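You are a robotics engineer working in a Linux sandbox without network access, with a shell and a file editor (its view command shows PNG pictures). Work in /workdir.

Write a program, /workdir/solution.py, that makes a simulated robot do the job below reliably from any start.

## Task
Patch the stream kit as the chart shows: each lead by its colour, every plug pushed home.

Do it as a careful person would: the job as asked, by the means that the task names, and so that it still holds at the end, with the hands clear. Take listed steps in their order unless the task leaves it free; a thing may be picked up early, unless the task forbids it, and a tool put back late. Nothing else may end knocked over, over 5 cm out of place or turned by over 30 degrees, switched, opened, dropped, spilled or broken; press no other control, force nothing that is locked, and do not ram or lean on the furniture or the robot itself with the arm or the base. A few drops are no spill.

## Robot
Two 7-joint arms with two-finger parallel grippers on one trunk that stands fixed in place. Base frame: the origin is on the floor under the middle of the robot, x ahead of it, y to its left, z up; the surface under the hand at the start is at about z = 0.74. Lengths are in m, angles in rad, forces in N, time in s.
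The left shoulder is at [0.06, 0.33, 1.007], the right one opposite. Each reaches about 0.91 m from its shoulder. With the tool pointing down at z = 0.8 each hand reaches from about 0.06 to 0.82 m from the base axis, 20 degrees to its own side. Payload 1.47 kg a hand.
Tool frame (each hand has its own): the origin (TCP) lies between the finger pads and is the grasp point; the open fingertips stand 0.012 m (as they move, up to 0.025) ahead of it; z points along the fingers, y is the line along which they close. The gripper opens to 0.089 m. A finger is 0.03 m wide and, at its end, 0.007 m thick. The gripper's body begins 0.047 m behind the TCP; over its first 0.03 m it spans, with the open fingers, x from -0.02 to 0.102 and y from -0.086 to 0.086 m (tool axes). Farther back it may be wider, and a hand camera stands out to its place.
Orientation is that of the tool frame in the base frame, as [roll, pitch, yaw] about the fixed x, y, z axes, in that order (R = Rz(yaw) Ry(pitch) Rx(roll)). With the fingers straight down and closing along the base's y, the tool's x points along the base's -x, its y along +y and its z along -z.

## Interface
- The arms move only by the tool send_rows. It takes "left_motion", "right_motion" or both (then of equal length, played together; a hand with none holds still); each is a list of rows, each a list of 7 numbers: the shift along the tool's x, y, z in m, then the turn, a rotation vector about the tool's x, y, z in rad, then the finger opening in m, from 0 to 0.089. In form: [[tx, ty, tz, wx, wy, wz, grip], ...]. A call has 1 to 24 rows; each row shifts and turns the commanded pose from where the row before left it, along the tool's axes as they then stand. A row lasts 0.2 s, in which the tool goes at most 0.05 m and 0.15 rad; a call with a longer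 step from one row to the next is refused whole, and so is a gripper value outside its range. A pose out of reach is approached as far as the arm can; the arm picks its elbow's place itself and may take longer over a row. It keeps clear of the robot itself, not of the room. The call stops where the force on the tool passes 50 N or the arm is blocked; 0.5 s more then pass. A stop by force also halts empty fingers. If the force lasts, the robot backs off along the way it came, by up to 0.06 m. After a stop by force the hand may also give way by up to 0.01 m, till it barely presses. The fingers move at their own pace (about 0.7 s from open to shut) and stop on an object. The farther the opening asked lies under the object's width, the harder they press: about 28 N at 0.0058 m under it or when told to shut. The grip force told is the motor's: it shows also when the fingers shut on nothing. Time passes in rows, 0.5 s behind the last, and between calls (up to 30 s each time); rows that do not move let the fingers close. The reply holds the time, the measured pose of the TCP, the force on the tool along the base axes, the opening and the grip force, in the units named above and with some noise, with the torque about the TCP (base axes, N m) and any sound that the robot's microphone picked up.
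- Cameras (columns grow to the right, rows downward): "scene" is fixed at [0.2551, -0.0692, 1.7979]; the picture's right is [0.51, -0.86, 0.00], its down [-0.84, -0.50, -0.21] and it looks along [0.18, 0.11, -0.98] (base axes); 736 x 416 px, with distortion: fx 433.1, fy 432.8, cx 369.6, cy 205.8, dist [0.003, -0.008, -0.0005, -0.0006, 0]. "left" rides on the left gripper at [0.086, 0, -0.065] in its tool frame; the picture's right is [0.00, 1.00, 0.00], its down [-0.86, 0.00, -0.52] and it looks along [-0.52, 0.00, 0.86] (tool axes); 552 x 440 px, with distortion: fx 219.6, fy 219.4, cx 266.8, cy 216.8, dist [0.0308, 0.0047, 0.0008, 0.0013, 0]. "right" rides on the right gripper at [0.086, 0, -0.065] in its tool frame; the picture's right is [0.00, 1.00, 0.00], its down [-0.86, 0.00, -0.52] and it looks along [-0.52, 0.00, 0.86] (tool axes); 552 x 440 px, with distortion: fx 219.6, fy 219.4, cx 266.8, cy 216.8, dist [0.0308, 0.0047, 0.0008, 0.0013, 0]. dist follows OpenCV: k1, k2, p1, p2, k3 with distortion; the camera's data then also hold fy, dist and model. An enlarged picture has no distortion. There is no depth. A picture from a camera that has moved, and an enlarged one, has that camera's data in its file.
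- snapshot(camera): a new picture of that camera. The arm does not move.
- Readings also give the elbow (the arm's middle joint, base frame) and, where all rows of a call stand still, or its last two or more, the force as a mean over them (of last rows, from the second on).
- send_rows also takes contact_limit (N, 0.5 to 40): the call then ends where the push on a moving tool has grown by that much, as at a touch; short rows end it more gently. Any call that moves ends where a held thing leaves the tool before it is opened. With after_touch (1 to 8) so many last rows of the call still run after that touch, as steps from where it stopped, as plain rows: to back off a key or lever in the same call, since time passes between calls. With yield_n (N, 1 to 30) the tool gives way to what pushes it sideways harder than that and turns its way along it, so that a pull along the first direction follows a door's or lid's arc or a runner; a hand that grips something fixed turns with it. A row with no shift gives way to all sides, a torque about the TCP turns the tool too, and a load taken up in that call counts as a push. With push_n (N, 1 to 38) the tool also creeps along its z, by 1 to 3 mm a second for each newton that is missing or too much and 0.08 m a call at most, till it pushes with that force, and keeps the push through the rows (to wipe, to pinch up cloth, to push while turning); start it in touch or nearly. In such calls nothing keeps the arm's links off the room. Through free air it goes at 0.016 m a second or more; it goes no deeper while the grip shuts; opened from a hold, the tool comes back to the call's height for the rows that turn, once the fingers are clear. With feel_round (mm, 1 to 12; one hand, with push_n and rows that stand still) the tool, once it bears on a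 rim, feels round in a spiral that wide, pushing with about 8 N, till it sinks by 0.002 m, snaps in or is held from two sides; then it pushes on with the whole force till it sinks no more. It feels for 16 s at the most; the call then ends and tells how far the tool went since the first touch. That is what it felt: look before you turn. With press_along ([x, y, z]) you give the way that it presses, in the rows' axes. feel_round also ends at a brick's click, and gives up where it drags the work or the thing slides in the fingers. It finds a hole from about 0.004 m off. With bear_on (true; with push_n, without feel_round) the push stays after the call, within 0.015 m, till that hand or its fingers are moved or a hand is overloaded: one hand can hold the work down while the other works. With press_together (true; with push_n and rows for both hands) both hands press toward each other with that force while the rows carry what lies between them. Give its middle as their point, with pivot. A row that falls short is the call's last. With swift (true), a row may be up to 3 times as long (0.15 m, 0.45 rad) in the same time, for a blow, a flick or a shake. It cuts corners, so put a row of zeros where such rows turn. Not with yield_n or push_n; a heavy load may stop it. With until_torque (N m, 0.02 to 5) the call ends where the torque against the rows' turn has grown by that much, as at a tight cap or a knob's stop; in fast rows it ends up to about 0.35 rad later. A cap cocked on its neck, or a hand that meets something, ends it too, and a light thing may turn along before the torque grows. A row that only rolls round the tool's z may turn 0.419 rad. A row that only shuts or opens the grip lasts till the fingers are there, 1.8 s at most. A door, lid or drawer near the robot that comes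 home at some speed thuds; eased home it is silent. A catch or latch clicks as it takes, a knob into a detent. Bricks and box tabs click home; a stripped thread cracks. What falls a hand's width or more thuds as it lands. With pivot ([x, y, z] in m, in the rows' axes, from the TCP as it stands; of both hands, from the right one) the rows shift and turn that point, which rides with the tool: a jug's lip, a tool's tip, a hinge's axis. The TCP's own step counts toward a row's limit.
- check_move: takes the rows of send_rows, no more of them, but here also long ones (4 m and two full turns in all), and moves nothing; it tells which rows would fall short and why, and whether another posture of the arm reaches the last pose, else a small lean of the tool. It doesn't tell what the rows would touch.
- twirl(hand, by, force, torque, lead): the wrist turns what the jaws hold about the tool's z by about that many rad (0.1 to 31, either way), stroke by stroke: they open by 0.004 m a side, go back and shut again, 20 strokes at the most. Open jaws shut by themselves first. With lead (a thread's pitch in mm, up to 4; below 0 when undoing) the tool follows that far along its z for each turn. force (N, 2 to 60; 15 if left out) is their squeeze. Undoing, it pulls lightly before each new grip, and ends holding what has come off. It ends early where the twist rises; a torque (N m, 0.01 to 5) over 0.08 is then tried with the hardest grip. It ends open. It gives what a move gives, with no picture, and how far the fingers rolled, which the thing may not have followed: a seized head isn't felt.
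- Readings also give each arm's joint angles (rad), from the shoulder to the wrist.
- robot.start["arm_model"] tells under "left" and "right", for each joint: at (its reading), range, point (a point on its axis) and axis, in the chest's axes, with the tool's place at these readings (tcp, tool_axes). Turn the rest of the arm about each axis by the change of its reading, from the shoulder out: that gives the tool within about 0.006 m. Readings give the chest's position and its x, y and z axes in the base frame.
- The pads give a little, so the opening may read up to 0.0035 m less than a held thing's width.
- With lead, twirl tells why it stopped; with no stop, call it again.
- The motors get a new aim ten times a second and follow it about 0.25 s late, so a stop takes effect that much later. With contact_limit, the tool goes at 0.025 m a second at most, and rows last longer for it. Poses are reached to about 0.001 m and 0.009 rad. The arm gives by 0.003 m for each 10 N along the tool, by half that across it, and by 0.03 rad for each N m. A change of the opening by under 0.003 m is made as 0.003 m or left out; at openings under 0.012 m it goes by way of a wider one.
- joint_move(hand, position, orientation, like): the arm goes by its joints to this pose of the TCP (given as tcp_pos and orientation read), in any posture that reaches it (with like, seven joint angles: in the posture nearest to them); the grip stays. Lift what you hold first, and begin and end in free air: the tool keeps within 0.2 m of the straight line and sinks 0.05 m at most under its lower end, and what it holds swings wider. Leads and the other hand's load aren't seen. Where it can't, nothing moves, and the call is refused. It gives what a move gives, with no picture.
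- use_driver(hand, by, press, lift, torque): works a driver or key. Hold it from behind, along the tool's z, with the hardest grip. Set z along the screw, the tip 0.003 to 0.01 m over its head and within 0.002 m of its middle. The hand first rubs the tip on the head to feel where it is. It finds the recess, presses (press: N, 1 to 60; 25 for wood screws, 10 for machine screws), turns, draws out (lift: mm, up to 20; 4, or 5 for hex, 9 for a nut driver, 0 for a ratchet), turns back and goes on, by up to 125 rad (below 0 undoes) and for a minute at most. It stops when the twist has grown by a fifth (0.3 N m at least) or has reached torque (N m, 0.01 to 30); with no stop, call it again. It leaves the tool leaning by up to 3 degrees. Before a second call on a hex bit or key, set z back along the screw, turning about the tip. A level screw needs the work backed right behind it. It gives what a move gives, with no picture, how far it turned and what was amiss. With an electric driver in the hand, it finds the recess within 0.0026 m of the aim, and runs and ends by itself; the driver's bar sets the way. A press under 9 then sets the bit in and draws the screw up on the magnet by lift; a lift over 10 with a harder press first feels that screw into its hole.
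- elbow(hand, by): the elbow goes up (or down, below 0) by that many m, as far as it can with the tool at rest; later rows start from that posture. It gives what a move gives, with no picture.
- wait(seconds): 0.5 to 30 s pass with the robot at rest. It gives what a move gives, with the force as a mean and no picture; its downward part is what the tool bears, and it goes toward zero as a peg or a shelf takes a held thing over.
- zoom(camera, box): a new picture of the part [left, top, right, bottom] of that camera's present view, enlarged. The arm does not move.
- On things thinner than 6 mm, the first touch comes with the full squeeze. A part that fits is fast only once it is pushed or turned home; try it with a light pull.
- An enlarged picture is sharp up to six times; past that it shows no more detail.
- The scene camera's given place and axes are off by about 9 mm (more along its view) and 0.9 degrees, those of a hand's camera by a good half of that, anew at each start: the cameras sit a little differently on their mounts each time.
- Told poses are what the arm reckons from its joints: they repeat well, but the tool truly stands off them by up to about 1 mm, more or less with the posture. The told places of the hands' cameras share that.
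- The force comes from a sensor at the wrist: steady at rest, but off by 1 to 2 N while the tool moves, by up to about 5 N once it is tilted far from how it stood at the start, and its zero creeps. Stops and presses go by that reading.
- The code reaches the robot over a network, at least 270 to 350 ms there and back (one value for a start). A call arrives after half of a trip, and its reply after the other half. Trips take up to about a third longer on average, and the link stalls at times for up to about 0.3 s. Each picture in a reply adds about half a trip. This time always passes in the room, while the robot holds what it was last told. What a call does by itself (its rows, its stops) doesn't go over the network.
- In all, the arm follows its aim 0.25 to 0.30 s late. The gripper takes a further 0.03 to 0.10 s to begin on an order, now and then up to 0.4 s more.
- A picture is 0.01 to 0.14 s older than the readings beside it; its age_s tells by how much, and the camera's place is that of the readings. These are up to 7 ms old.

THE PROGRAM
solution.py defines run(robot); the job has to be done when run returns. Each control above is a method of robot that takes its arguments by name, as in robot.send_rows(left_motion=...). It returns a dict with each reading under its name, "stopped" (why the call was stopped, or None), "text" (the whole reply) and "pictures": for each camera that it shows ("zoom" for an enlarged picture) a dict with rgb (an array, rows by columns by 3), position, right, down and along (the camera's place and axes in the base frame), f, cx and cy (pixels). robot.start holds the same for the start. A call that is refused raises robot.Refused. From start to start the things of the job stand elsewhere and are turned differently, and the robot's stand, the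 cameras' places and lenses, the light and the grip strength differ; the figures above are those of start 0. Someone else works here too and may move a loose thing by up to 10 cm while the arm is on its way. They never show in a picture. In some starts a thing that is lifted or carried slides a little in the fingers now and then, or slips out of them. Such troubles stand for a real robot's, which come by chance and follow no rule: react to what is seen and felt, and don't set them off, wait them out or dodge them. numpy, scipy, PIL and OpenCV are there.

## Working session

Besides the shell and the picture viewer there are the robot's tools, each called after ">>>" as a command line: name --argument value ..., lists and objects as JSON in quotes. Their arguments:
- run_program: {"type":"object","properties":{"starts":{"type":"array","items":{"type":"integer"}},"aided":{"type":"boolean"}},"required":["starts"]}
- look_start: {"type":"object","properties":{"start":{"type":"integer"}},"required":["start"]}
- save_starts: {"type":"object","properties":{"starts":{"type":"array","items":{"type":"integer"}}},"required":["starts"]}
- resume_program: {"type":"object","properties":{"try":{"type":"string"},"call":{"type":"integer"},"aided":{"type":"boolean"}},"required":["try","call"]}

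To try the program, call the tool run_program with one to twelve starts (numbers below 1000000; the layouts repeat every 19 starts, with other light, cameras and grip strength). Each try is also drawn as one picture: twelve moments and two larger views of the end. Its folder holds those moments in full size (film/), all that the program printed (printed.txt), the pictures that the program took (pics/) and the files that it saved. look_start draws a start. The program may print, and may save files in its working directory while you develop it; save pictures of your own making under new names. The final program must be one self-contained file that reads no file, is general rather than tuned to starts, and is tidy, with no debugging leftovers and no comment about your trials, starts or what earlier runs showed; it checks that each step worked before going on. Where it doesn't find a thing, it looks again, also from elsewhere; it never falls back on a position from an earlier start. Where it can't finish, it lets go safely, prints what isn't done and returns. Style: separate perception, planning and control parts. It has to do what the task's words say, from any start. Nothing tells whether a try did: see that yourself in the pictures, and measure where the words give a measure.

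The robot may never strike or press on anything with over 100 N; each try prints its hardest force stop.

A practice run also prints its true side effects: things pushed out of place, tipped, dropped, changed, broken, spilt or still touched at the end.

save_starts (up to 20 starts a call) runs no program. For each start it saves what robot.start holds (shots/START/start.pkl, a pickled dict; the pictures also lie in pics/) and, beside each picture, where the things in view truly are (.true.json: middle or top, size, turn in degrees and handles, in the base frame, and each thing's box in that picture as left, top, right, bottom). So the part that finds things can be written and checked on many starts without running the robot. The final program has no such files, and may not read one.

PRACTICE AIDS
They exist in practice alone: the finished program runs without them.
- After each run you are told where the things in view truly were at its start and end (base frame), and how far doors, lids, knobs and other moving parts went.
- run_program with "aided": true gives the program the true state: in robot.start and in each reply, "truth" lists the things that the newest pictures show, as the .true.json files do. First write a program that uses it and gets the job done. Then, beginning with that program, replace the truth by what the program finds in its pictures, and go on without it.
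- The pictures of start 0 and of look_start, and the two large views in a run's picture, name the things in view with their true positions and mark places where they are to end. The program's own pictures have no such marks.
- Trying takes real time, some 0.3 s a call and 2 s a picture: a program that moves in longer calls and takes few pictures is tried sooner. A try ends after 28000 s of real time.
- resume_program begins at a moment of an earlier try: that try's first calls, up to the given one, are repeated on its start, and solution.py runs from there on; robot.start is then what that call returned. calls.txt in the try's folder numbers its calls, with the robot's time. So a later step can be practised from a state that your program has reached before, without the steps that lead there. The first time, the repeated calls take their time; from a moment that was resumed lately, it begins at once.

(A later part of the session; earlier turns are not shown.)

```bash
cd /workdir; cat dev/build.sh dev/dbg.py dev/rd.py dev/log.sh dev/plan.py dev/sub.py dev/show.py; ls dev runs shots | head -120
```

```text
#!/bin/bash
cd /workdir
if [ "$1" = final ]; then cat src/[1-9]_*.py | grep -v '#D$' > solution.py; else cat src/[1-9]_*.py > solution.py; fi
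cat src/[1-9]_*.py > dev/sol.py
python3 -c "import ast;ast.parse(open('/workdir/solution.py').read())" && wc -l solution.py
import pickle, numpy as np, cv2, time, io, dataclasses, traceback
np.set_printoptions(precision=4, suppress=True, linewidth=200)
STATE=dict(n=0,t=0.0,truth=None,pic=0)
_log=None; _txt=None
def _plain(x):
    c=type(x).__name__
    if c=='View':
        return dict(_='View',n=x.n,told=_plain(x.told),camera=_plain(x.camera),f=x.f,centre=x.centre)
    if c=='Survey':
        return dict(_='Survey',views=_plain(x.views),plugs=_plain(x.plugs),cords=x.cords)
    if c=='Arm': return x.side
    if dataclasses.is_dataclass(x) and not isinstance(x,type):
        return dict(_=c,**{f.name:_plain(getattr(x,f.name)) for f in dataclasses.fields(x)})
    if isinstance(x,(list,tuple)): return [_plain(i) for i in x]
    if isinstance(x,dict): return {k:_plain(v) for k,v in x.items()}
    return x
def note(tag,**kw):
    if _log is not None:
        pickle.dump(dict(tag=tag,n=STATE['n'],t=STATE['t'],truth=STATE['truth'],**_plain(kw)),_log); _log.flush()
QUIET=[True]
def say(*a):
    if _txt is not None:
        print(f"[{STATE['n']:3d} {STATE['t']:6.1f}]",*a,file=_txt); _txt.flush()
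    elif not QUIET[0]: print(*a)
class Proxy:
    def __init__(s,robot):
        global _log,_txt
        s._r=robot; s.start=robot.start; s.Refused=robot.Refused
        _log=open('notes.pkl','wb'); _txt=open('dbg.txt','w')
        note('start',start={k:v for k,v in robot.start.items() if k!='pictures'})
    def __getattr__(s,name):
        f=getattr(s._r,name)
        def call(**kw):
            STATE['n']+=1
            try: rep=f(**kw)
            except s._r.Refused as e:
                say('   refused',name,e); STATE['n']-=1; raise
            STATE['t']=rep.get('t',STATE['t'])
            if rep.get('pictures') : STATE['truth']=rep.get('truth')
            for p in rep.get('pictures',{}).values(): p['n']=STATE['n']
            if name in('send_rows','joint_move'): pickle.dump(dict(tag='call',n=STATE['n'],name=name,kw=kw,rep={k:v for k,v in rep.items() if k not in('pictures','truth','text')}),_log)
            if name in('send_rows','joint_move'):
                h=kw.get('hand') or ('left' if 'left_motion' in kw else 'right')
                extra=[l for l in rep['text'].split('\n') if not l.startswith(('left_','right_','chest','t:','left joints','right joints'))]
                say('         .',name[:5],h[0],rep[h+'_tcp_pos'],'F',rep[h+'_ft_force'],'w',rep[h+'_width'],'q',np.round(rep[h+'_joint angles'],2).tolist(),[e[:110] for e in extra] or '')
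            elif name=='check_move' and 'every row' not in rep['text']: say('         . check',rep['text'][:300])
            return rep
        return call
import pickle,sys,glob,cv2,numpy as np,os
sys.path.insert(0,'/workdir/dev')
import sol
from sol import *
from mont import mont
def rundir(r):
    r=str(r)
    if '.' in r:
        a,b=r.split('.'); return f'/workdir/runs/{int(a):03d}_start{b}'
    return glob.glob(f'/workdir/runs/{int(r):03d}_*')[0]
import functools
@functools.lru_cache(None)
def picmap(d):
    ns=[int(l.split()[0]) for l in open(d+'/calls.txt') if l.split()[-1]=='zoom']
    fs=sorted(glob.glob(d+'/pics/*_zoom.png'),key=lambda f:int(os.path.basename(f).split('_')[0]))
    assert len(ns)==len(fs),(len(ns),len(fs))
    for k in [int(l[1:].split()[0]) for l in open(d+'/dbg.txt') if 'REFUSED' in l]: ns=[n+(n>=k) for n in ns]
    return dict(zip(ns,fs))
def _obj(x,d):
    if isinstance(x,list): return [_obj(i,d) for i in x]
    if isinstance(x,dict):
        c=x.get('_'); f={k:_obj(v,d) for k,v in x.items() if k!='_'}
        if c=='View':
            v=View.__new__(View); v.__dict__.update(f); v._insides={}; v.path=picmap(d)[x['n']]; return v
        if c=='Survey':
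            s=Survey.__new__(Survey); s.__dict__.update(f); return s
        if c and hasattr(sol,c):
            o=getattr(sol,c).__new__(getattr(sol,c)); o.__dict__.update(f); return o
        return f
    return x
def _ga(self,name):
    if name=='rgb':
        self.rgb=np.ascontiguousarray(cv2.imread(self.path)[:,:,::-1]); return self.rgb
View.__getattr__=_ga
def notes(r,tag=None):
    d=rundir(r); out=[]
    with open(d+'/notes.pkl','rb') as f:
        while True:
            try: x=pickle.load(f)
            except EOFError: break
            if tag is None or x['tag'] in tag.split(): out.append(_obj(x,d))
    return out
def bgr(v,text='',gain=1):
    im=np.ascontiguousarray(v.rgb[:,:,::-1]).copy()
    if gain!=1: im=(255*(im/255.)**(1/gain)).astype(np.uint8)
    cv2.putText(im,f'{v.n} {text}',(5,18),0,0.6,(255,255,255),2); cv2.putText(im,f'{v.n} {text}',(5,18),0,0.6,(0,0,0),1)
    return im
def save(name,ims,cols=3,scale=1): cv2.imwrite(f'/workdir/v/{name}.png',mont(ims,cols,scale))
def draw_plug(im,v,p,col=(255,255,255)):
    a,b,c=v.project(np.array([p.rear,p.at(0.03),p.tip]))[0]
    cv2.line(im,tuple(a.astype(int)),tuple(c.astype(int)),col,1); cv2.circle(im,tuple(a.astype(int)),3,col,1); cv2.circle(im,tuple(b.astype(int)),2,(0,0,0),1)
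#!/bin/bash
# usage: log.sh run_start [from] [to]
grep -v '         \. [sj]' /workdir/runs/$1/dbg.txt | grep -v '      socket' | grep -v '      fit' | grep -v '   push' | grep -v '      standing' | sed 's/^\[ */[/' | awk -v a=${2:-0} -v b=${3:-99999} '{n=substr($1,2)+0; if(n>=a && n<=b) print}' | cut -c1-${W:-200}
import sys,time; sys.path.insert(0,'/workdir/dev')
from rd import *
np.set_printoptions(precision=3,suppress=True,linewidth=200)
r=sys.argv[1]
st=notes(r,'start')[0]['start']
chest=Pose(np.array(st['chest position']),np.array(st['chest axes']).T)
chains={s:Chain(st['arm_model'][s],chest) for s in('right','left')}
post={s:np.array(st[s+'_joint angles']) for s in chains}
ims=[]
for arg in sys.argv[2:]:
    n,name=arg.split(':'); name=[k for k in SOCKET_Y if k.endswith(name)][0]
    x=[x for x in notes(r,'survey') if x['n']==int(n)][0]
    filled=x.get('seated') or x.get('filled') or set()
    t=time.time(); sv=Survey(x['survey'].views,x['kit'],filled); t1=time.time()
    colour=[c for c in PATCH_CHART if name in PATCH_CHART[c]][0]
    plugs=[p for p in sv.plugs if p.colour==colour]
    print(n,name,[(p.colour,p.middle,round(azimuth_of(p.axis)/DEG),round(np.arcsin(p.axis[2])/DEG),round(p.score,2)) for p in plugs])
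    plans=choose_plans(sv,plugs,name,filled,[],chains,post)
    print('  times',round(t1-t,1),round(time.time()-t1,1),len(plans))
    for p in plans[:4]:
        print('  ',p.side,round(p.cost,2),round(p.grasp.cost,2),'spot',p.grasp.spot,'slack',p.grasp.slack,'open',round(p.grasp.opening,3),'R',p.grasp.shut.R[:,2],None if p.place is None else (p.place.middle,round(azimuth_of(p.place.axis)/DEG)),p.posture)
    for v in sv.views[:2]:
        im=bgr(v)
        for p in sv.plugs: draw_plug(im,v,p)
        for p in plugs:
            for q in v.project(sv.cord_behind(p,0.008))[0]: cv2.circle(im,tuple(q.astype(int)),1,(0,0,0),-1)
        if plans:
            g=plans[0].grasp; b=hand_boxes(g.opening)[0]
            for sgn in (1,-1):
                c=np.array([(b[0],sgn*b[2],b[5]),(b[1],sgn*b[2],b[5]),(b[1],sgn*b[3],b[5]),(b[0],sgn*b[3],b[5])])
                cv2.polylines(im,[v.project(g.entry.place(c))[0].astype(np.int32)],True,(255,0,255),1)
            if plans[0].place is not None: draw_plug(im,v,plans[0].place,(0,0,255))
        ims.append(im)
save('a',ims,4,0.87)
def sub(path, old, new):
    s=open(path).read()
    assert s.count(old)==1,(path,old,s.count(old))
    open(path,'w').write(s.replace(old,new))
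def between(path, first, last, new):
    """replace from `first` up to (not including) `last`"""
    s=open(path).read()
    assert s.count(first)==1,(first,s.count(first))
    i=s.index(first); j=s.index(last,i+1) if last else len(s)
    open(path,'w').write(s[:i]+new+s[j:])
A,S,H,P,C=[f'/workdir/src/{n}.py' for n in ('1_head','2_see','3_hold','4_plan','5_ctrl')]
import sys; sys.path.insert(0,'/workdir/dev')
from rd import *
r=sys.argv[1]; pm=picmap(rundir(r)); ims=[]
gain=float(os.environ.get('G',1.3))
for n in sys.argv[2:]:
    n=int(n); k=max(i for i in pm if i<=n)
    im=cv2.imread(pm[k]); im=(255*(im/255.)**(1/gain)).astype(np.uint8)
    cv2.putText(im,f'{r} {k}',(5,18),0,0.6,(255,255,255),2); cv2.putText(im,f'{r} {k}',(5,18),0,0.6,(0,0,0),1)
    ims.append(im)
save(os.environ.get('O','a'),ims,int(os.environ.get('C',3)),float(os.environ.get('S',0.9)))
dev:
__pycache__
base.py
build.sh
dbg.py
exp.sh
geo1.py
geo2.py
geo3.py
geo4.py
held.py
kin2.py
log.sh
mont.py
plan.py
purple.py
rd.py
show.py
sock.py
sol.py
stops.py
sub.py
t1.py
wrench.py

runs:
002_start0
003_start0
004_start0
005_start0
006_start0
007_start0
008_start0
009_start0
010_start0
011_start0
012_start0
013_start0
014_start0
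015_start0
016_start0
017_start0
018_start0
019_start0
020_start0
021_start0
022_start1
022_start2
022_start3
022_start4

shots:
0
1
10
11
12
13
14
15
16
17
18
2
3
4
5
6
7
8
9
```

```bash
cd /workdir; W=200 dev/log.sh 022_start4 | head -230
```

```text
[2    3.4]    detour
[5   11.0]    detour
[23   39.7] CAL right [ 0.462  -0.1785  0.7827] -0.002318248769158457 [-4.786  -1.9381  0.3932 -2.0409  6.4895 -0.6683] 0.1316413732759673 14
[36   60.0] CAL left [ 0.4627 -0.1785  0.7847] 0.00018673676550439014 [ 2.014  -2.2107  4.4276 -3.2582  1.3458  0.1765] 0.03438812583336929 18
[36   60.0] ===== MODEM NET
[42   67.4]    REFUSED joint_move it found no way there; nothing moved
[44   70.4] SURVEY [ 0.2568 -0.2609  0.7477] [('purple', [0.235, -0.228, 0.746], 73, 2, 0.96), ('purple', [0.279, -0.243, 0.746], 73, -3, 0.96)]
[44   70.4] PLAN right plug [ 0.279  -0.2427  0.7459] width 0.015 slack 0.0 open 0.033 angle 27 cost 0.28 1.42 [-0.08 -1.01 -0.7   3.1   0.5   1.17 -1.98]
[48   81.3]    relook 0.96 moved [ 0.4574 -0.8074 -0.0197] -1.2
[53   90.6]    held 0.66 False dtip [ 1.5  0.5 -0.4] dang 6.2
[54   90.6]          . check right hand would fall short: row 2, 3, 4, 5, 6 (row 2: the arm would meet the robot's body; short by 0.034 m and 0.576 rad; another posture of the arm reaches the last pos
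[59  112.0] SETBACK the arm cannot bring the plug to its socket like this
[59  112.0] ===== MODEM NET
[64  115.8]    REFUSED joint_move it found no way there; nothing moved
[66  118.7] SURVEY [ 0.2568 -0.2614  0.7477] [('purple', [0.235, -0.228, 0.746], 74, 1, 0.96), ('purple', [0.279, -0.242, 0.746], 74, -2, 0.96)]
[66  118.7] PLAN right plug [ 0.2353 -0.2285  0.7456] width 0.015 slack 0.0 open 0.038 angle 31 cost 0.84 2.14 [ 0.17 -1.1  -0.97  3.05  0.18  1.29 -1.89]
[70  128.5]    relook 0.96 moved [ 0.1894 -0.7999 -0.0184] -0.9
[75  137.4]    held 0.67 False dtip [ 0.3 -0.2 -0.1] dang 0.2
[76  137.4]    carry 270 1.92
[82  166.7]    held 0.63 False dtip [ 0.2  0.2 -0.4] dang 0.1
[82  166.7]    socket off [-0.5411  0.1605  0.356 ] 1 []
[84  171.3]    tip [ 0.1  0.1 -4.8] [ 0.3 -0.5 -2.5]
[86  173.4]    tip [ 0.4 -0.1 -7.5] [-2.9  0.3  6.3]
[93  186.2]    JUDGE MODEM NET 0.92 0.0
[95  193.6] ===== SCREEN IN
[103  206.4] SURVEY [ 0.3843 -0.1023  0.7477] [('green', [0.407, -0.068, 0.745], 95, 1, 0.93), ('green', [0.361, -0.073, 0.745], 95, 0, 0.93), ('purple', [0.332, -0.252, 0.762], 162, -63, 0.4)]
[103  206.4] PLAN right plug [ 0.361  -0.0729  0.7449] width 0.015 slack 0.0 open 0.033 angle 37 cost 2.79 3.19 [ 0.15 -0.26  0.09  2.63  1.2   1.04 -2.22]
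[107  220.9]    relook 0.92 moved [-0.4071  0.0362 -0.0146] -0.0
[112  229.8]    held 0.76 False dtip [0.1 1.  0.6] dang -0.2
[113  229.8]    carry 112 0.12
[119  256.3]    held 0.71 False dtip [-0.1  0.5 -0.2] dang -0.0
[119  256.3]    socket off [ 0.1989 -0.0125  0.1863] 1 []
[121  260.6]    tip [-0.1 -0.4 -7.5] [-0.1 -0.5 -0.2]
[130  277.1]    JUDGE SCREEN IN 0.92 -0.5
[132  284.5] ===== ENCODER NET
[140  293.3] SURVEY [ 0.3278 -0.2914  0.7477] [('purple', [0.327, -0.263, 0.745], 102, 0, 0.96)]
[140  293.3] PLAN right plug [ 0.3271 -0.2628  0.7453] width 0.015 slack 0.0 open 0.033 angle 30 cost 0.11 0.26 [ 1.05 -1.26 -1.46  2.59 -0.23  1.23 -1.62]
[144  302.1]    relook 0.96 moved [ 0.0093 -0.0307 -0.0132] -0.1
[149  310.9]    held 0.64 True dtip [ 0.2  0.1 -0.1] dang -0.0
[150  310.9]    carry 180 3.01
[156  330.4]    held 0.61 True dtip [ 0.1  0.5 -0.4] dang 0.2
[156  330.4]    socket off [ 0.5034 -0.1941  1.0115] 2 []
[158  334.9]    tip [ 0.9  0.1 -3.1] [ 0.6 -0.6  0.6]
[160  337.0]    tip [ 0.7  0.2 -3.7] [-1.1 -1.4  5.2]
[160  337.0]    held 0.47 True dtip [ 0.3 -0.2  0. ] dang -0.0
[160  337.0]    resting [-8.1 -0.3  0. ]
[163  342.2]    tip [0.3 0.3 1.1] [-0.4 -0.3  0.6]
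[165  344.2]    tip [0.5 0.1 0.9] [-2.1 -0.1  7. ]
[165  344.2]    held 0.58 True dtip [-6.5  0.3  4.5] dang -5.1
[165  344.2]    resting [9.3 0.4 0. ]
[168  349.5]    tip [-0.3 -0.4 -0.6] [-0.2 -0.6  1. ]
[170  361.4]    tip [ 2.8 -0.4 -6.5] [ 0.4 -1.2  0.2]
[179  378.7]    JUDGE ENCODER NET 0.83 1.5
[181  385.9] ===== ENCODER IN
[189  396.4] SURVEY [0.2826 0.0381 0.7477] [('yellow', [0.305, 0.068, 0.745], 96, 1, 0.92), ('yellow', [0.259, 0.063, 0.745], 96, 0, 0.92), ('green', [0.422, -0.083, 0.753], 106, -19, 0.89)]
[189  396.4] PLAN right plug [0.3047 0.068  0.7449] width 0.015 slack 0.0 open 0.033 angle 31 cost 0.13 0.8 [ 1.02 -0.17 -0.28  2.61  1.65  0.74 -2.31]
[193  407.8]    relook 0.92 moved [0.3377 0.2139 0.0068] -0.3
[198  416.7]    held 0.66 False dtip [-0.3  0.5  0.1] dang -0.2
[199  416.7]    carry 95 0.13
[205  445.0]    held 0.61 False dtip [ 0.  -0.1  0.1] dang -0.2
[205  445.0]    socket off [ 0.1971 -0.6082  0.8273] 1 []
[207  449.3]    tip [ 0.1 -0.7 -6.8] [0.5 0.2 0.2]
[216  465.8]    JUDGE ENCODER IN 0.89 0.1
[218  473.1] ===== SWITCHER VIEW
[226  482.1] SURVEY [ 0.4231 -0.1144  0.7477] [('yellow', [0.325, -0.059, 0.745], 110, 0, 0.91), ('green', [0.421, -0.083, 0.753], 105, -13, 0.91)]
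[226  482.1] PLAN right lay [ 0.4201 -0.0782  0.7741] width 0.0046 slack 0.032 open 0.025 angle 64 cost 1.71 4.2 [ 0.52  0.01  0.18  2.09 -0.42  1.29 -0.93]
[237  524.4] ===== SWITCHER VIEW
[242  527.8]    REFUSED joint_move it found no way there; nothing moved
[244  530.7] SURVEY [ 0.2635 -0.1717  0.7477] [('yellow', [0.339, -0.074, 0.746], 100, 2, 0.93), ('green', [0.259, -0.145, 0.747], 155, 1, 0.93)]
[244  530.7] PLAN right plug [ 0.259  -0.1451  0.7467] width 0.015 slack 0.0 open 0.033 angle 38 cost 0.31 0.72 [ 1.89 -1.26 -1.44  2.36 -0.33  1.51 -1.68]
[248  540.8]    relook 0.93 moved [-0.3402 -0.1725 -0.007 ] -0.2
[253  549.7]    held 0.63 False dtip [-0.2 -0.2  0.2] dang -0.1
[254  549.7]    carry 95 0.1
[260  571.7]    held 0.59 False dtip [-0.4 -0.2  0.1] dang -0.2
[260  571.7]    socket off [ 0.7923 -0.7648  1.5209] 1 []
[262  576.0]    tip [ 0.2 -0.2 -7.1] [-0.2 -0.4  0. ]
[271  592.8]    JUDGE SWITCHER VIEW 0.9 1.6
[273  600.3] ===== SWITCHER PGM
[281  611.5] SURVEY [ 0.339  -0.1029  0.7477] [('yellow', [0.339, -0.074, 0.745], 98, 0, 0.92)]
[281  611.5] PLAN right plug [ 0.3386 -0.0745  0.7449] width 0.015 slack 0.0 open 0.033 angle 37 cost 0.28 0.86 [ 0.42 -0.33 -0.16  2.69  1.12  1.   -2.19]
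[285  621.7]    relook 0.92 moved [-0.2495  0.7425  0.0001] 0.1
[290  630.5]    held 0.72 False dtip [-0.5 -0.4 -0. ] dang -0.2
[291  630.5]    carry 95 0.04
[296  647.9]    held 0.55 False dtip [ 0.   0.9 -0.6] dang 0.2
[296  647.9]    socket off [-0.2559 -0.2948  0.3087] 1 []
[298  652.1]    tip [-0.4 -0.6 -1.4] [ 0.  -0.6  0.4]
[300  654.1]    tip [-0.5 -0.7 -1.4] [-1.1 -1.8  5. ]
[300  654.1]    held 0.67 False dtip [0.1 0.1 0. ] dang -0.1
[300  654.1]    resting [-0.8  2.5  0. ]
[303  659.5]    tip [-0.2  0.5 -6.8] [ 0.5  0.2 -0.1]
[313  678.0]    JUDGE SWITCHER PGM 0.88 -1.3
[315  685.5] ===== SWITCHER IN 3
[326  700.2] SURVEY [0.3107 0.3897 0.7497] [('blue', [0.334, 0.41, 0.747], 64, 0, 0.91), ('blue', [0.293, 0.43, 0.747], 64, 0, 0.91)]
[326  700.2] PLAN left plug [0.334  0.41   0.7471] width 0.015 slack 0.0 open 0.033 angle 37 cost 0.28 1.23 [ 0.34 -0.82  0.1   3.03 -0.98  1.13  2.05]
[330  713.2]    relook 0.92 moved [ 0.2865  0.5272 -0.0059] 0.4
[335  722.1]    held 0.67 False dtip [0.2 0.5 0. ] dang -0.1
[336  722.1]    carry 95 0.77
[342  754.7]    held 0.64 False dtip [0.2 0.  0.4] dang -0.2
[342  754.7]    socket off [ 0.2647  0.2517 -0.2502] 1 []
[344  759.0]    tip [-0.6  0.4 -6.5] [1.7 0.3 0.4]
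[354  777.5]    JUDGE SWITCHER IN 3 0.86 -0.2
[356  784.7] ===== SWITCHER IN 2
[364  793.8] SURVEY [0.3772 0.1765 0.7497] [('red', [0.394, 0.219, 0.747], 119, 1, 0.92), ('red', [0.354, 0.196, 0.748], 119, -2, 0.91), ('blue', [0.376, 0.18, 0.75], 95, -6, 0.91)]
[364  793.8] PLAN right lay [0.354  0.1957 0.7476] width 0.00635 slack 0.0 open 0.024 angle 88 cost 0.7 3.68 [ 0.96  0.56  0.2   1.4  -0.11  1.19 -0.9 ]
[369  811.4]    relook 0.84 moved [-2.0481  3.8637  0.0012] 1.1
[377  837.6] ===== SWITCHER IN 2
[386  852.3] SURVEY [0.3917 0.178  0.7497] [('red', [0.391, 0.205, 0.747], 106, 0, 0.92), ('red', [0.304, 0.142, 0.747], 133, 1, 0.91), ('blue', [0.387, 0.144, 0.747], 87, 0, 0.91)]
[386  852.3] PLAN left plug [0.3036 0.1415 0.7471] width 0.015 slack 0.0 open 0.033 angle 45 cost 0.65 1.11 [-1.25 -1.14  1.53  1.88  0.53  2.02  2.22]
[390  863.5]    relook 0.93 moved [-0.4588  0.2382 -0.0036] 0.3
[395  872.4]    held 0.68 False dtip [0.1 0.9 0.7] dang -0.4
[396  872.4]    carry 95 0.12
[401  892.2]    held 0.55 False dtip [1.2 0.6 0.9] dang 0.2
[401  892.2]    socket off [ 0.1868  0.0785 -0.0463] 1 []
[403  896.5]    tip [ 0.7 -1.  -6.7] [-2.1 -1.1 -0.3]
[412  913.0]    JUDGE SWITCHER IN 2 0.91 0.1
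[414  920.2] ===== CROWD CAM OUT
[422  931.2] SURVEY [0.3936 0.1073 0.7497] [('red', [0.401, 0.188, 0.747], 116, 0, 0.92), ('blue', [0.394, 0.139, 0.747], 93, 0, 0.92)]
[422  931.2] PLAN left plug [0.3937 0.1389 0.7469] width 0.015 slack 0.0 open 0.038 angle 44 cost 2.79 3.14 [-0.94 -0.91  1.59  2.11  0.16  1.34  1.81]
[426  944.5]    relook 0.91 moved [0.2569 1.059  0.0007] -0.2
[431  953.4]    held 0.67 False dtip [0.9 1.7 0.7] dang -0.0
[432  953.4]    carry 95 0.08
[437  972.5]    held 0.51 False dtip [ 0.1 -0.5  0.7] dang -0.2
[437  972.5]    socket off [-0.0603  0.008  -0.0408] 1 []
[439  976.8]    tip [ 0.2  0.  -7.1] [-0.3 -0.6  0.3]
[450  997.5]    JUDGE CROWD CAM OUT 0.89 0.1
[452 1004.7] ===== STAGE CAM OUT
[460 1015.5] SURVEY [0.4147 0.1276 0.7497] [('red', [0.415, 0.153, 0.747], 111, 0, 0.83), ('red', [0.421, -0.014, 0.758], -90, -26, 0.51)]
[460 1015.5] PLAN right lay [0.4147 0.1528 0.747 ] width 0.00635 slack 0.0 open 0.024 angle 90 cost 1.88 4.96 [ 0.86  0.55  0.17  1.41 -0.09  1.19 -0.9 ]
[465 1031.9]    relook 0.86 moved [-1.4419  2.0143 -0.0134] 0.5
[471 1048.5] SETBACK the fingers did not close on the plug
[471 1048.5] ===== STAGE CAM OUT
[479 1058.2] SURVEY [0.4109 0.1345 0.7477] [('red', [0.415, 0.153, 0.745], 111, 0, 0.79), ('red', [0.433, 0.047, 0.753], 67, -23, 0.48)]
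[479 1058.2] PLAN right lay [0.4151 0.1526 0.745 ] width 0.00635 slack 0.0 open 0.024 angle 90 cost 3.96 7.04 [ 0.86  0.55  0.16  1.41 -0.09  1.19 -0.89]
[483 1069.4]    relook 0.86 moved [-0.3171  0.9626  0.0027] 0.3
[491 1095.6] ===== STAGE CAM OUT
[500 1107.9] SURVEY [0.3352 0.1518 0.7497] [('red', [0.333, 0.18, 0.747], 120, 0, 0.91)]
[500 1107.9] PLAN left plug [0.3332 0.1802 0.7469] width 0.015 slack 0.0 open 0.033 angle 44 cost 1.15 1.35 [-1.2  -1.07  1.54  1.97  0.4   1.82  2.07]
[504 1118.8]    relook 0.93 moved [-0.1424  0.5157 -0.0053] -0.2
[509 1127.7]    held 0.72 False dtip [0.4 0.2 0. ] dang -0.1
[510 1127.7]    carry 95 0.13
[516 1149.6]    held 0.64 False dtip [1.  0.8 1.1] dang -0.0
[516 1149.6]    socket off [ 0.0123 -0.248   0.4176] 1 []
[518 1153.8]    tip [ 0.2  0.1 -2.7] [-0.3  0.2  0. ]
[520 1155.9]    tip [ 0.4 -0.  -8.2] [-0.3 -1.2  0.2]
[531 1177.0]    JUDGE STAGE CAM OUT 0.9 -0.8
[535 1186.6]    JUDGE STAGE CAM OUT 0.77 -1.4
[537 1188.7]    JUDGE CROWD CAM OUT 0.77 -1.9
[539 1190.9]    JUDGE SWITCHER IN 2 0.84 -0.7
[541 1192.7]    JUDGE SWITCHER IN 3 0.86 -1.9
[543 1194.9]    JUDGE SWITCHER PGM 0.84 -2.1
[545 1196.7]    JUDGE SWITCHER VIEW 0.73 -1.6
[548 1203.4]    JUDGE ENCODER IN 0.84 -0.3
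[550 1205.2]    JUDGE ENCODER NET 0.85 0.7
[552 1207.2]    JUDGE SCREEN IN 0.86 -1.7
[554 1209.1]    JUDGE MODEM NET 0.79 -1.5
```

```bash
cd /workdir; ls runs/022_start4 runs/022_start4/film; ls shots/0 shots/0/pics; cat dev/exp.sh; nproc; W=220 dev/log.sh 022_start3 | head -150
```

```text
runs/022_start4:
calls.txt
dbg.txt
film
film.png
notes.pkl
pics
printed.txt
solution.py

runs/022_start4/film:
00_0s.png
01_42s.png
02_81s.png
03_119s.png
04_184s.png
05_277s.png
06_386s.png
07_541s.png
08_755s.png
09_892s.png
10_1049s.png
11_1211s.png
shots/0:
pics
start.pkl

shots/0/pics:
000_left.json
000_left.png
000_left.true.json
000_right.json
000_right.png
000_right.true.json
000_scene.json
000_scene.png
000_scene.true.json
#!/bin/bash
# usage: exp.sh file  -> solution.py = sources + experiment
cd /workdir; cat src/[1-9]_*.py > dev/sol.py; cat dev/sol.py $1 > solution.py; python3 -c "import ast;ast.parse(open('/workdir/solution.py').read())" && echo ok
2
[2    3.4]    detour
[5   11.4]    detour
[29   45.3] CAL right [ 0.5624 -0.0275  0.7853] -0.00045227681037409437 [-0.5531  1.8989 -1.4952  3.9291  3.3014  1.6113] 0.06290096200221572 14
[42   64.6] CAL left [ 0.5626 -0.0283  0.7851] 0.0004514404390371666 [-1.6579 -0.7493  0.1001 -2.7404  1.8744  9.2327] 0.08607371872533266 17
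[42   64.6] ===== MODEM NET
[51   81.1] SURVEY [ 0.3609 -0.1583  0.7503] [('purple', [0.339, -0.138, 0.748], 107, 1, 0.96), ('purple', [0.383, -0.125, 0.748], 107, 0, 0.96)]
[51   81.1] PLAN right plug [ 0.3835 -0.1246  0.7479] width 0.015 slack 0.0 open 0.038 angle 30 cost 0.87 1.53 [ 1.8  -1.07 -1.59  2.29 -0.06  1.13 -1.71]
[55   93.1]    relook 0.96 moved [-0.3081 -0.2535 -0.0061] 0.5
[60  102.0]    held 0.67 False dtip [ 1.3 -0.2  1.7] dang 0.2
[61  102.0]          . check right hand would fall short: row 5, 6, 7, 8 (row 5: joint 2, 7 at its end (1 is at the shoulder); short by 0.032 m and 0.559 rad; another posture of the arm reaches the last pose)
[66  123.0] SETBACK the arm cannot bring the plug to its socket like this
[66  123.0] ===== MODEM NET
[74  133.3] SURVEY [ 0.3631 -0.1591  0.7503] [('purple', [0.34, -0.136, 0.748], 121, 0, 0.96), ('purple', [0.381, -0.123, 0.748], 124, 1, 0.96)]
[74  133.3] PLAN right plug [ 0.3403 -0.1361  0.748 ] width 0.015 slack 0.0 open 0.038 angle 30 cost 1.11 1.33 [ 1.86 -1.11 -1.59  2.24 -0.12  1.34 -1.78]
[78  143.9]    relook 0.96 moved [-0.5561 -0.3681 -0.0092] 0.6
[83  152.7]    held 0.64 False dtip [0.5 0.1 0.6] dang 0.2
[84  152.7]          . check right hand would fall short: row 4, 5, 6, 7 (row 4: joint 2, 7 at its end (1 is at the shoulder); short by 0.042 m and 0.559 rad; another posture of the arm reaches the last pose)
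[89  173.8] SETBACK the arm cannot bring the plug to its socket like this
[89  173.8] ===== MODEM NET
[97  184.3] SURVEY [ 0.3566 -0.1446  0.7503] [('purple', [0.338, -0.135, 0.748], 131, 2, 0.96), ('purple', [0.372, -0.102, 0.748], 125, 2, 0.96)]
[97  184.3] PLAN right plug [ 0.3724 -0.1024  0.7479] width 0.015 slack 0.0 open 0.033 angle 32 cost 0.17 0.87 [ 1.88 -1.07 -1.6   2.28 -0.05  1.12 -1.72]
[101  194.3]    relook 0.96 moved [-0.2305 -0.2912 -0.008 ] 0.5
[106  203.3]    held 0.68 False dtip [0.1 0.7 0.1] dang 0.1
[107  203.3]          . check right hand would fall short: row 5, 6, 7, 8 (row 5: joint 2, 7 at its end (1 is at the shoulder); short by 0.033 m and 0.541 rad; another posture of the arm reaches the last pose)
[112  225.1] SETBACK the arm cannot bring the plug to its socket like this
[112  225.1] ===== MODEM NET
[120  235.4] SURVEY [ 0.3595 -0.1488  0.7503] [('purple', [0.338, -0.135, 0.748], 131, 1, 0.96), ('purple', [0.374, -0.103, 0.748], 126, 1, 0.96)]
[120  235.4] PLAN right plug [ 0.3738 -0.1025  0.7479] width 0.015 slack 0.0 open 0.033 angle 31 cost 2.07 2.32 [ 1.89 -1.09 -1.6   2.26 -0.08  1.14 -1.7 ]
[124  245.4]    relook 0.96 moved [-0.0013 -0.4325 -0.0077] 0.5
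[129  254.4]    held 0.66 False dtip [0.9 0.7 1.4] dang 0.1
[130  254.4]          . check right hand would fall short: row 5, 6, 7, 8 (row 5: joint 2, 7 at its end (1 is at the shoulder); short by 0.032 m and 0.524 rad; another posture of the arm reaches the last pose)
[135  275.4] SETBACK the arm cannot bring the plug to its socket like this
[135  275.4] ===== MODEM NET
[143  285.0] SURVEY [ 0.3605 -0.1491  0.7503] [('purple', [0.338, -0.135, 0.749], 132, 0, 0.96), ('purple', [0.373, -0.101, 0.749], 127, 0, 0.96)]
[143  285.0] PLAN right plug [ 0.338  -0.1354  0.749 ] width 0.015 slack 0.0 open 0.033 angle 30 cost 2.1 2.67 [ 1.79 -1.01 -1.58  2.31 -0.02  1.26 -1.83]
[147  294.9]    relook 0.96 moved [-0.4065 -0.3393 -0.0087] 0.7
[152  303.6]    held 0.65 False dtip [-3.6  0.4  2.1] dang -5.5
[153  303.6]          . check right hand would fall short: row 4, 5, 6, 7 (row 4: joint 2, 7 at its end (1 is at the shoulder); short by 0.04 m and 0.524 rad; another posture of the arm reaches the last pose)
[158  325.5] SETBACK the arm cannot bring the plug to its socket like this
[158  325.5] ===== MODEM NET
[166  335.1] SURVEY [ 0.3577 -0.1458  0.7503] [('purple', [0.337, -0.134, 0.748], 128, 1, 0.96), ('purple', [0.372, -0.099, 0.748], 123, 0, 0.96)]
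[166  335.1] PLAN left lay [ 0.3724 -0.0995  0.7476] width 0.015 slack 0.0 open 0.033 angle -90 cost 0.0 2.88 [ 0.42  0.28  0.58  1.86 -0.18  1.05  0.06]
[171  352.0]    relook 0.95 moved [ 0.6879 -1.9139  0.0036] 0.9
[179  375.2] ===== MODEM NET
[188  391.2] SURVEY [ 0.3623 -0.1479  0.7503] [('purple', [0.336, -0.134, 0.748], 127, 1, 0.97), ('purple', [0.382, -0.098, 0.748], 125, 1, 0.96)]
[188  391.2] PLAN right lay [ 0.3816 -0.0983  0.7479] width 0.015 slack 0.0 open 0.033 angle 64 cost 0.14 2.68 [ 0.27 -0.15  0.57  2.32 -0.41  1.08 -1.14]
[192  405.8]    relook 0.8 moved [-0.5028  0.94   -0.0123] 1.7
[200  428.4] ===== SCREEN IN
[208  438.7] SURVEY [ 0.4827 -0.0099  0.7503] [('green', [0.46, 0.02, 0.748], 85, 0, 0.93), ('green', [0.506, 0.015, 0.747], 84, 0, 0.93), ('purple', [0.383, -0.099, 0.747], 126, 0, 0.93), ('purple', [0.336, -0.134, 0.74
[208  438.7] PLAN right plug [0.4602 0.0195 0.7475] width 0.015 slack 0.0 open 0.033 angle 30 cost 1.11 1.65 [ 0.19  0.06  0.25  2.35  1.55  0.83 -2.26]
[212  448.8]    relook 0.92 moved [-0.1937 -0.1172 -0.0072] -0.4
[217  457.6]    held 0.71 False dtip [-0.3 -0.5  0.3] dang -0.3
[218  457.6]    carry 112 0.15
[224  482.2]    held 0.59 False dtip [ 0.1 -0.1 -0.1] dang -0.0
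[224  482.2]    socket off [0.0177 0.131  0.211 ] 2 []
[226  486.5]    tip [ 0.5 -0.7 -7.1] [ 0.  -0.5 -0.1]
[234  500.9]    JUDGE SCREEN IN 0.85 -0.2
[236  508.9] ===== ENCODER NET
[244  518.2] SURVEY [ 0.3594 -0.1415  0.7503] [('purple', [0.336, -0.134, 0.748], 128, 1, 0.96), ('purple', [0.381, -0.097, 0.748], 123, 1, 0.96)]
[244  518.2] PLAN right plug [ 0.3813 -0.0969  0.7476] width 0.015 slack 0.0 open 0.038 angle 38 cost 1.48 1.93 [ 0.35 -0.08 -0.22  2.42  0.95  1.25 -2.3 ]
[248  527.7]    relook 0.96 moved [ 0.0428 -0.1751 -0.0096] 0.4
[253  536.4]    held 0.81 False dtip [0.6 0.5 1.1] dang -0.1
[254  536.4]    carry 90 0.0
[259  555.9]    held 0.56 False dtip [ 0.4 -0.4  0.2] dang -0.0
[259  555.9]    socket off [ 0.2819 -0.5154  0.0653] 2 []
[261  560.5]    tip [-0.1 -0.4 -4.6] [ 0.1 -0.4  0. ]
[263  562.6]    tip [-0.  -0.3 -4.8] [-1.9 -1.3  5.4]
[263  562.6]    held 0.54 False dtip [-0.3  0.2 -0.3] dang -0.1
[263  562.6]    resting [ 0.1 11.7  0. ]
[266  567.7]    tip [ 0.2 -0.1  0.3] [-0.1 -0.2  0.6]
[268  569.8]    tip [ 0.3 -0.1  0.2] [-1.  -0.8  5.6]
[268  569.8]    held 0.56 False dtip [ 3.3  0.3 -2.3] dang 11.8
[268  569.8]    resting [0.6 3.7 0. ]
[271  575.1]    tip [ 0.1  0.1 -1.7] [-0.4 -0.1  0.7]
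[273  592.6]    tip [ 0.1  5.4 -7.1] [ 1.6 -2.5  4.7]
[282  611.3]    rock 38 [-5.  -2.2  2.8] False
[283  613.1]    rock 38 [-4.  -0.7  3.2] False
[288  620.5]    JUDGE ENCODER NET 0.92 6.9
[290  624.4] ===== ENCODER NET
[302  653.0]    rock 38 [-6.2 -2.3 37.5] False
[303  656.9]    rock 38 [-5.  -2.7 40. ] False
[308  665.4]    JUDGE ENCODER NET 0.93 5.1
[310  671.6] ===== ENCODER NET
[323  702.3]    rock 38 [-4.9 -3.  37.5] False
[324  706.1]    rock 38 [-3.8 -2.6 37.3] True
[329  714.2]    JUDGE ENCODER NET 0.92 -0.0
[331  720.5] ===== ENCODER IN
[339  730.3] SURVEY [0.3723 0.1362 0.7503] [('yellow', [0.351, 0.169, 0.747], 72, 0, 0.92), ('yellow', [0.394, 0.154, 0.747], 71, 0, 0.92), ('green', [0.522, 0.006, 0.748], 97, -1, 0.9), ('green', [0.519, 0.006, 0.759], 
[339  730.3] PLAN left plug [0.3941 0.1543 0.7474] width 0.015 slack 0.0 open 0.033 angle 30 cost 0.24 0.67 [-0.87 -1.18  1.6   2.16  0.18  1.3   1.69]
[344  746.1]    relook 0.93 moved [ 0.8642 -0.5583 -0.0036] 0.9
[349  755.0]    held 0.63 False dtip [0.4 1.3 0.8] dang -0.2
[350  755.0]    carry 95 0.36
[356  781.3]    held 0.61 False dtip [ 0.3 -0.5  0.2] dang 0.0
[356  781.3]    socket off [ 0.2469  0.2679 -0.2126] 2 []
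[358  785.8]    tip [-0.  -0.1 -6.6] [0.4 0.3 0.2]
[367  802.2]    JUDGE ENCODER IN 0.89 -0.6
[369  809.4] ===== SWITCHER VIEW
[375  815.9] SURVEY [ 0.5217 -0.0173  0.7501] [('yellow', [0.411, 0.084, 0.747], 114, 0, 0.87), ('green', [0.522, 0.004, 0.747], 97, 1, 0.94)]
[388  837.3] SETBACK no plug could be taken
[388  837.3] ===== SWITCHER VIEW
[396  850.4] SURVEY [ 0.522  -0.0166  0.7503] [('yellow', [0.411, 0.086, 0.749], 113, 6, 0.85), ('yellow', [0.489, -0.125, 0.781], -131, -60, 0.48), ('green', [0.522, 0.006, 0.748], 97, 0, 0.9), ('purple', [0.324, -0.121
[410  876.5] SETBACK no plug could be taken
[410  876.5] ===== SWITCHER VIEW
[418  888.6] SURVEY [ 0.5222 -0.0164  0.7503] [('yellow', [0.411, 0.086, 0.748], 113, 4, 0.88), ('yellow', [0.481, -0.126, 0.752], -99, 24, 0.46), ('green', [0.522, 0.005, 0.748], 97, 0, 0.91), ('purple', [0.322, -0.123,
[418  888.6] PLAN left lay [0.5351 0.0061 0.7476] width 0.0046 slack 0.088 open 0.033 angle -90 cost 9.7 12.58 [ 0.63  0.65  0.17  1.25 -0.11  1.25 -1.22]
[426  917.2] SETBACK a finger landed on something
[426  917.2] ===== SWITCHER VIEW
[432  927.2] SURVEY [ 0.5218 -0.0167  0.7501] [('yellow', [0.419, 0.075, 0.747], 105, 1, 0.92), ('green', [0.522, 0.004, 0.747], 97, 0, 0.93), ('purple', [0.327, -0.107, 0.756], 148, 16, 0.62)]
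[445  948.4] SETBACK no plug could be taken
[445  948.4] ===== SWITCHER VIEW
[453  959.9] SURVEY [ 0.5226 -0.019   0.7503] [('yellow', [0.419, 0.077, 0.747], 105, 0, 0.92), ('green', [0.522, 0.006, 0.748], 97, 0, 0.89), ('purple', [0.325, -0.107, 0.75], 153, 11, 0.49)]
[453  959.9] PLAN left lay [0.5342 0.0064 0.7456] width 0.0046 slack 0.088 open 0.033 angle -90 cost 15.62 18.46 [ 0.53  0.66  0.32  1.25 -0.2   1.26 -1.16]
[463  986.8]    HOOKED [-0.2 -1.3  1.2]
[466  997.0] SETBACK the fingers did not close on the plug
[466  997.0] ===== SWITCHER VIEW
[472 1005.8] SURVEY [ 0.5222 -0.0254  0.7501] [('yellow', [0.419, 0.075, 0.747], 106, 0, 0.9), ('green', [0.523, -0.004, 0.748], 96, 0, 0.9), ('purple', [0.325, -0.107, 0.754], 145, 22, 0.58)]
[485 1025.0] SETBACK no plug could be taken
[485 1025.0] ===== SWITCHER VIEW
[493 1035.1] SURVEY [ 0.5233 -0.0312  0.7503] [('yellow', [0.42, 0.076, 0.748], 105, 5, 0.79), ('yellow', [0.425, 0.067, 0.759], -133, -52, 0.42), ('green', [0.523, -0.002, 0.748], 97, 1, 0.86), ('purple', [0.325, -0.107
[493 1035.1] PLAN left lay [ 0.5375 -0.0013  0.748 ] width 0.0046 slack 0.088 open 0.033 angle -90 cost 15.96 18.87 [ 0.54  0.65  0.33  1.28 -0.21  1.25 -1.19]
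[501 1062.9] SETBACK a finger landed on something
[501 1062.9] ===== SWITCHER PGM
[509 1075.2] SURVEY [0.4175 0.0537 0.7501] [('yellow', [0.419, 0.076, 0.747], 105, 1, 0.92), ('green', [0.523, -0.004, 0.747], 97, -1, 0.92)]
[509 1075.2] PLAN left plug [0.4185 0.0763 0.7474] width 0.015 slack 0.0 open 0.033 angle 31 cost 1.57 1.96 [ 0.93  0.78 -0.09  1.21 -0.4   2.1   2.65]
[513 1084.8]    relook 0.92 moved [0.6992 0.6328 0.0075] 0.8
[518 1093.5]    held 0.61 False dtip [0.7 0.7 0.4] dang 0.1
[519 1093.5]    carry 95 0.0
[524 1111.8]    held 0.53 False dtip [ 6.9  0.2 -3.9] dang 8.5
[524 1111.8]    socket off [ 0.2945  0.4256 -0.2131] 2 []
[526 1115.9]    tip [-0.1  0.3 -0.5] [ 0.5 -0.4  0.9]
[528 1118.0]    tip [ 0.   0.2 -0.6] [-1.8  0.4  6.4]
[528 1118.0]    held 0.63 False dtip [ 0.1 -0.2  0.3] dang -0.2
[528 1118.0]    resting [-0.3  2.   0. ]
[531 1123.1]    tip [ 0.5  0.1 -0. ] [0. 0. 1.]
[533 1125.2]    tip [ 0.5  0.  -0. ] [-1.6  0.7  6.2]
[533 1125.2]    held 0.68 False dtip [ 0.6 -0.4  0.5] dang 0.2
[533 1125.2]    resting [-0.1  1.9  0. ]
[536 1130.2]    tip [ 0.4 -0.6 -0.2] [0.2 0.  1.1]
[538 1147.7]    tip [ 3.4  2.2 -3.5] [-2.1  2.3  6.8]
[538 1147.7]    held 0.56 False dtip [-18.3  -0.3  10.4] dang -18.8
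[538 1147.7]    resting [  3.9 -18.6   0. ]
[541 1153.3]    tip [-0.5 -0.5 -6.8] [ 1.2 -1.2  0.2]
[549 1167.6]    JUDGE SWITCHER PGM 0.91 -1.0
[551 1174.7] ===== SWITCHER IN 3
[559 1186.1] SURVEY [0.4399 0.4982 0.7501] [('blue', [0.48, 0.545, 0.747], 118, 0, 0.91), ('blue', [0.439, 0.523, 0.747], 118, 0, 0.91)]
[559 1186.1] PLAN left plug [0.4391 0.5235 0.7473] width 0.015 slack 0.0 open 0.033 angle 37 cost 0.42 0.52 [-0.09  0.19  0.07  2.09 -0.81  1.46  2.39]
[563 1196.8]    relook 0.92 moved [ 0.7877  0.5892 -0.0165] 0.2
[568 1205.7]    held 0.66 False dtip [0.3 0.6 0.6] dang -0.3
[569 1205.7]    carry 95 0.02
[575 1236.1]    held 0.54 False dtip [ 0.6 -0.2  0.4] dang 0.1
```

View /workdir/start0/pics/000_scene.png

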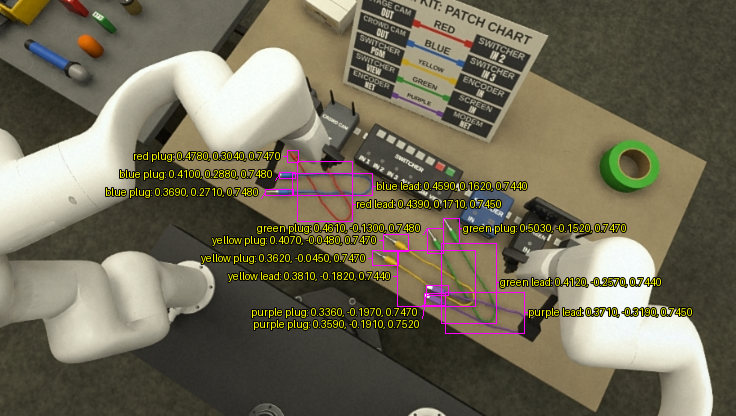

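```bash
cd /workdir; cat dev/purple.py; grep -h -E 'push|tip|JUDGE|rock' runs/022_start4/dbg.txt | grep -v '\. send' | head -90 | cut -c1-120
```

```text
import sys; sys.path.insert(0,'/workdir/dev')
from rd import *
np.set_printoptions(precision=1,suppress=True,linewidth=200,floatmode='fixed',sign=' ')
for r in sys.argv[1:]:
  for x in notes(r,'held'):
    held=x['held']; hand=x['hand']
    if held.colour!='purple': continue
    ts=[t for t in x['truth'] or [] if t['name']=='purple plug']
    if not ts: print(r,x['view'].n,'no truth'); continue
    w=held.carried_by(hand)
    t=min(ts,key=lambda t:np.linalg.norm(np.array(t['centre'])-w.at(0.0165)))
    name=min(['MODEM NET','ENCODER NET'],key=lambda n:np.linalg.norm(x['kit'].socket(n)-w.tip))
    print(r,x['view'].n,'tip-sock',(w.tip-x['kit'].socket(name))/MM,'true-guess centre',(np.array(t['centre'])-w.at(0.0165))/MM,{k:v for k,v in t.items() if k not in('name','box','boxes')})
[ 53   90.6]    held 0.66 False dtip [ 1.5  0.5 -0.4] dang 6.2
[ 75  137.4]    held 0.67 False dtip [ 0.3 -0.2 -0.1] dang 0.2
[ 82  166.7]    held 0.63 False dtip [ 0.2  0.2 -0.4] dang 0.1
[ 84  171.3]    tip [ 0.1  0.1 -4.8] [ 0.3 -0.5 -2.5]
[ 86  173.4]    tip [ 0.4 -0.1 -7.5] [-2.9  0.3  6.3]
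[ 87  176.0]    push 13 [-2.6  1.  12.1] -1.1 False
[ 88  178.1]    push 18 [-2.8  1.5 13.7] -5.0 True
[ 93  186.2]    JUDGE MODEM NET 0.92 0.0
[112  229.8]    held 0.76 False dtip [0.1 1.  0.6] dang -0.2
[119  256.3]    held 0.71 False dtip [-0.1  0.5 -0.2] dang -0.0
[121  260.6]    tip [-0.1 -0.4 -7.5] [-0.1 -0.5 -0.2]
[122  262.7]    push 13 [-2.5 -1.  10.6] -12.1 False
[123  264.8]    push 13 [-2.8 -1.2 12.6] -0.6 False
[124  266.9]    push 18 [-1.4 -0.4 11.8] -5.2 False
[125  268.9]    push 18 [-2.6 -0.9 19.3] -5.6 True
[130  277.1]    JUDGE SCREEN IN 0.92 -0.5
[149  310.9]    held 0.64 True dtip [ 0.2  0.1 -0.1] dang -0.0
[156  330.4]    held 0.61 True dtip [ 0.1  0.5 -0.4] dang 0.2
[158  334.9]    tip [ 0.9  0.1 -3.1] [ 0.6 -0.6  0.6]
[160  337.0]    tip [ 0.7  0.2 -3.7] [-1.1 -1.4  5.2]
[160  337.0]    held 0.47 True dtip [ 0.3 -0.2  0. ] dang -0.0
[163  342.2]    tip [0.3 0.3 1.1] [-0.4 -0.3  0.6]
[165  344.2]    tip [0.5 0.1 0.9] [-2.1 -0.1  7. ]
[165  344.2]    held 0.58 True dtip [-6.5  0.3  4.5] dang -5.1
[168  349.5]    tip [-0.3 -0.4 -0.6] [-0.2 -0.6  1. ]
[170  361.4]    tip [ 2.8 -0.4 -6.5] [ 0.4 -1.2  0.2]
[171  363.9]    push 13 [-5.  -3.1 14.2] -1.0 False
[172  366.0]    push 18 [-1.8 -1.1 16.8] -1.3 False
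[173  368.1]    push 23 [-3.6 -2.7 22.6] -0.8 False
[174  370.2]    push 28 [-2.6 -2.3 27.5] -3.9 True
[179  378.7]    JUDGE ENCODER NET 0.83 1.5
[198  416.7]    held 0.66 False dtip [-0.3  0.5  0.1] dang -0.2
[205  445.0]    held 0.61 False dtip [ 0.  -0.1  0.1] dang -0.2
[207  449.3]    tip [ 0.1 -0.7 -6.8] [0.5 0.2 0.2]
[208  451.4]    push 13 [-2.6 -1.5 11.3] -14.1 False
[209  453.5]    push 13 [-1.3 -1.3 11.1] -3.8 False
[210  455.6]    push 13 [ 0.5 -0.7 10.5] -3.6 False
[211  457.6]    push 13 [-1.  -0.2 13. ] -2.6 True
[216  465.8]    JUDGE ENCODER IN 0.89 0.1
[253  549.7]    held 0.63 False dtip [-0.2 -0.2  0.2] dang -0.1
[260  571.7]    held 0.59 False dtip [-0.4 -0.2  0.1] dang -0.2
[262  576.0]    tip [ 0.2 -0.2 -7.1] [-0.2 -0.4  0. ]
[263  578.0]    push 13 [-2.7 -1.6 12.4] -12.7 False
[264  580.1]    push 13 [-2.  -0.6 13.8] -0.2 False
[265  582.2]    push 18 [-1.9 -0.6 18.9] -1.1 False
[266  584.3]    push 23 [-1.6 -1.3 15.9] -9.2 True
[271  592.8]    JUDGE SWITCHER VIEW 0.9 1.6
[290  630.5]    held 0.72 False dtip [-0.5 -0.4 -0. ] dang -0.2
[296  647.9]    held 0.55 False dtip [ 0.   0.9 -0.6] dang 0.2
[298  652.1]    tip [-0.4 -0.6 -1.4] [ 0.  -0.6  0.4]
[300  654.1]    tip [-0.5 -0.7 -1.4] [-1.1 -1.8  5. ]
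[300  654.1]    held 0.67 False dtip [0.1 0.1 0. ] dang -0.1
[303  659.5]    tip [-0.2  0.5 -6.8] [ 0.5  0.2 -0.1]
[304  661.6]    push 13 [-1.6 -0.2 10.5] -10.8 False
[305  663.7]    push 13 [-1.9 -1.3 13.3] -1.1 False
[306  665.7]    push 18 [-1.5 -1.5 18.6] -1.2 False
[307  667.8]    push 23 [-0.1  0.2 16.7] -7.2 False
[308  669.9]    push 23 [-1.8 -1.3 24.9] -2.7 True
[313  678.0]    JUDGE SWITCHER PGM 0.88 -1.3
[335  722.1]    held 0.67 False dtip [0.2 0.5 0. ] dang -0.1
[342  754.7]    held 0.64 False dtip [0.2 0.  0.4] dang -0.2
[344  759.0]    tip [-0.6  0.4 -6.5] [1.7 0.3 0.4]
[345  761.0]    push 13 [-1.6  1.2  7.5] -12.8 False
[346  763.1]    push 13 [-1.9  0.4 10.3] -2.3 False
[347  765.2]    push 13 [-0.7  1.1 10.2] -2.5 False
[348  767.3]    push 13 [ 0.1 -0.1 10.9] -0.9 False
[349  769.4]    push 18 [-1.6  0.8 16.3] -5.6 True
[354  777.5]    JUDGE SWITCHER IN 3 0.86 -0.2
[395  872.4]    held 0.68 False dtip [0.1 0.9 0.7] dang -0.4
[401  892.2]    held 0.55 False dtip [1.2 0.6 0.9] dang 0.2
[403  896.5]    tip [ 0.7 -1.  -6.7] [-2.1 -1.1 -0.3]
[404  898.6]    push 13 [-1.2 -0.2  5.1] -12.2 False
[405  900.6]    push 13 [-1.6  0.5  9.1] -3.9 False
[406  902.7]    push 13 [-1.   0.3  8.7] -3.8 False
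[407  904.8]    push 13 [-0.8 -0.4  9.1] -3.5 True
[412  913.0]    JUDGE SWITCHER IN 2 0.91 0.1
[431  953.4]    held 0.67 False dtip [0.9 1.7 0.7] dang -0.0
[437  972.5]    held 0.51 False dtip [ 0.1 -0.5  0.7] dang -0.2
[439  976.8]    tip [ 0.2  0.  -7.1] [-0.3 -0.6  0.3]
[440  978.9]    push 13 [-1.3 -0.3  4.2] -11.2 False
[441  980.9]    push 13 [-1.9 -0.2 10.9] -2.2 False
[442  983.0]    push 13 [-1.7 -0.4 10.7] -2.0 False
[443  985.1]    push 13 [ 0.2  0.  10. ] -1.5 False
[444  987.2]    push 13 [-0.5 -0.2 10.8] -1.3 False
[445  989.3]    push 18 [-1.8 -0.3 15.7] -5.5 True
[450  997.5]    JUDGE CROWD CAM OUT 0.89 0.1
[509 1127.7]    held 0.72 False dtip [0.4 0.2 0. ] dang -0.1
[516 1149.6]    held 0.64 False dtip [1.  0.8 1.1] dang -0.0
[518 1153.8]    tip [ 0.2  0.1 -2.7] [-0.3  0.2  0. ]
[520 1155.9]    tip [ 0.4 -0.  -8.2] [-0.3 -1.2  0.2]
```

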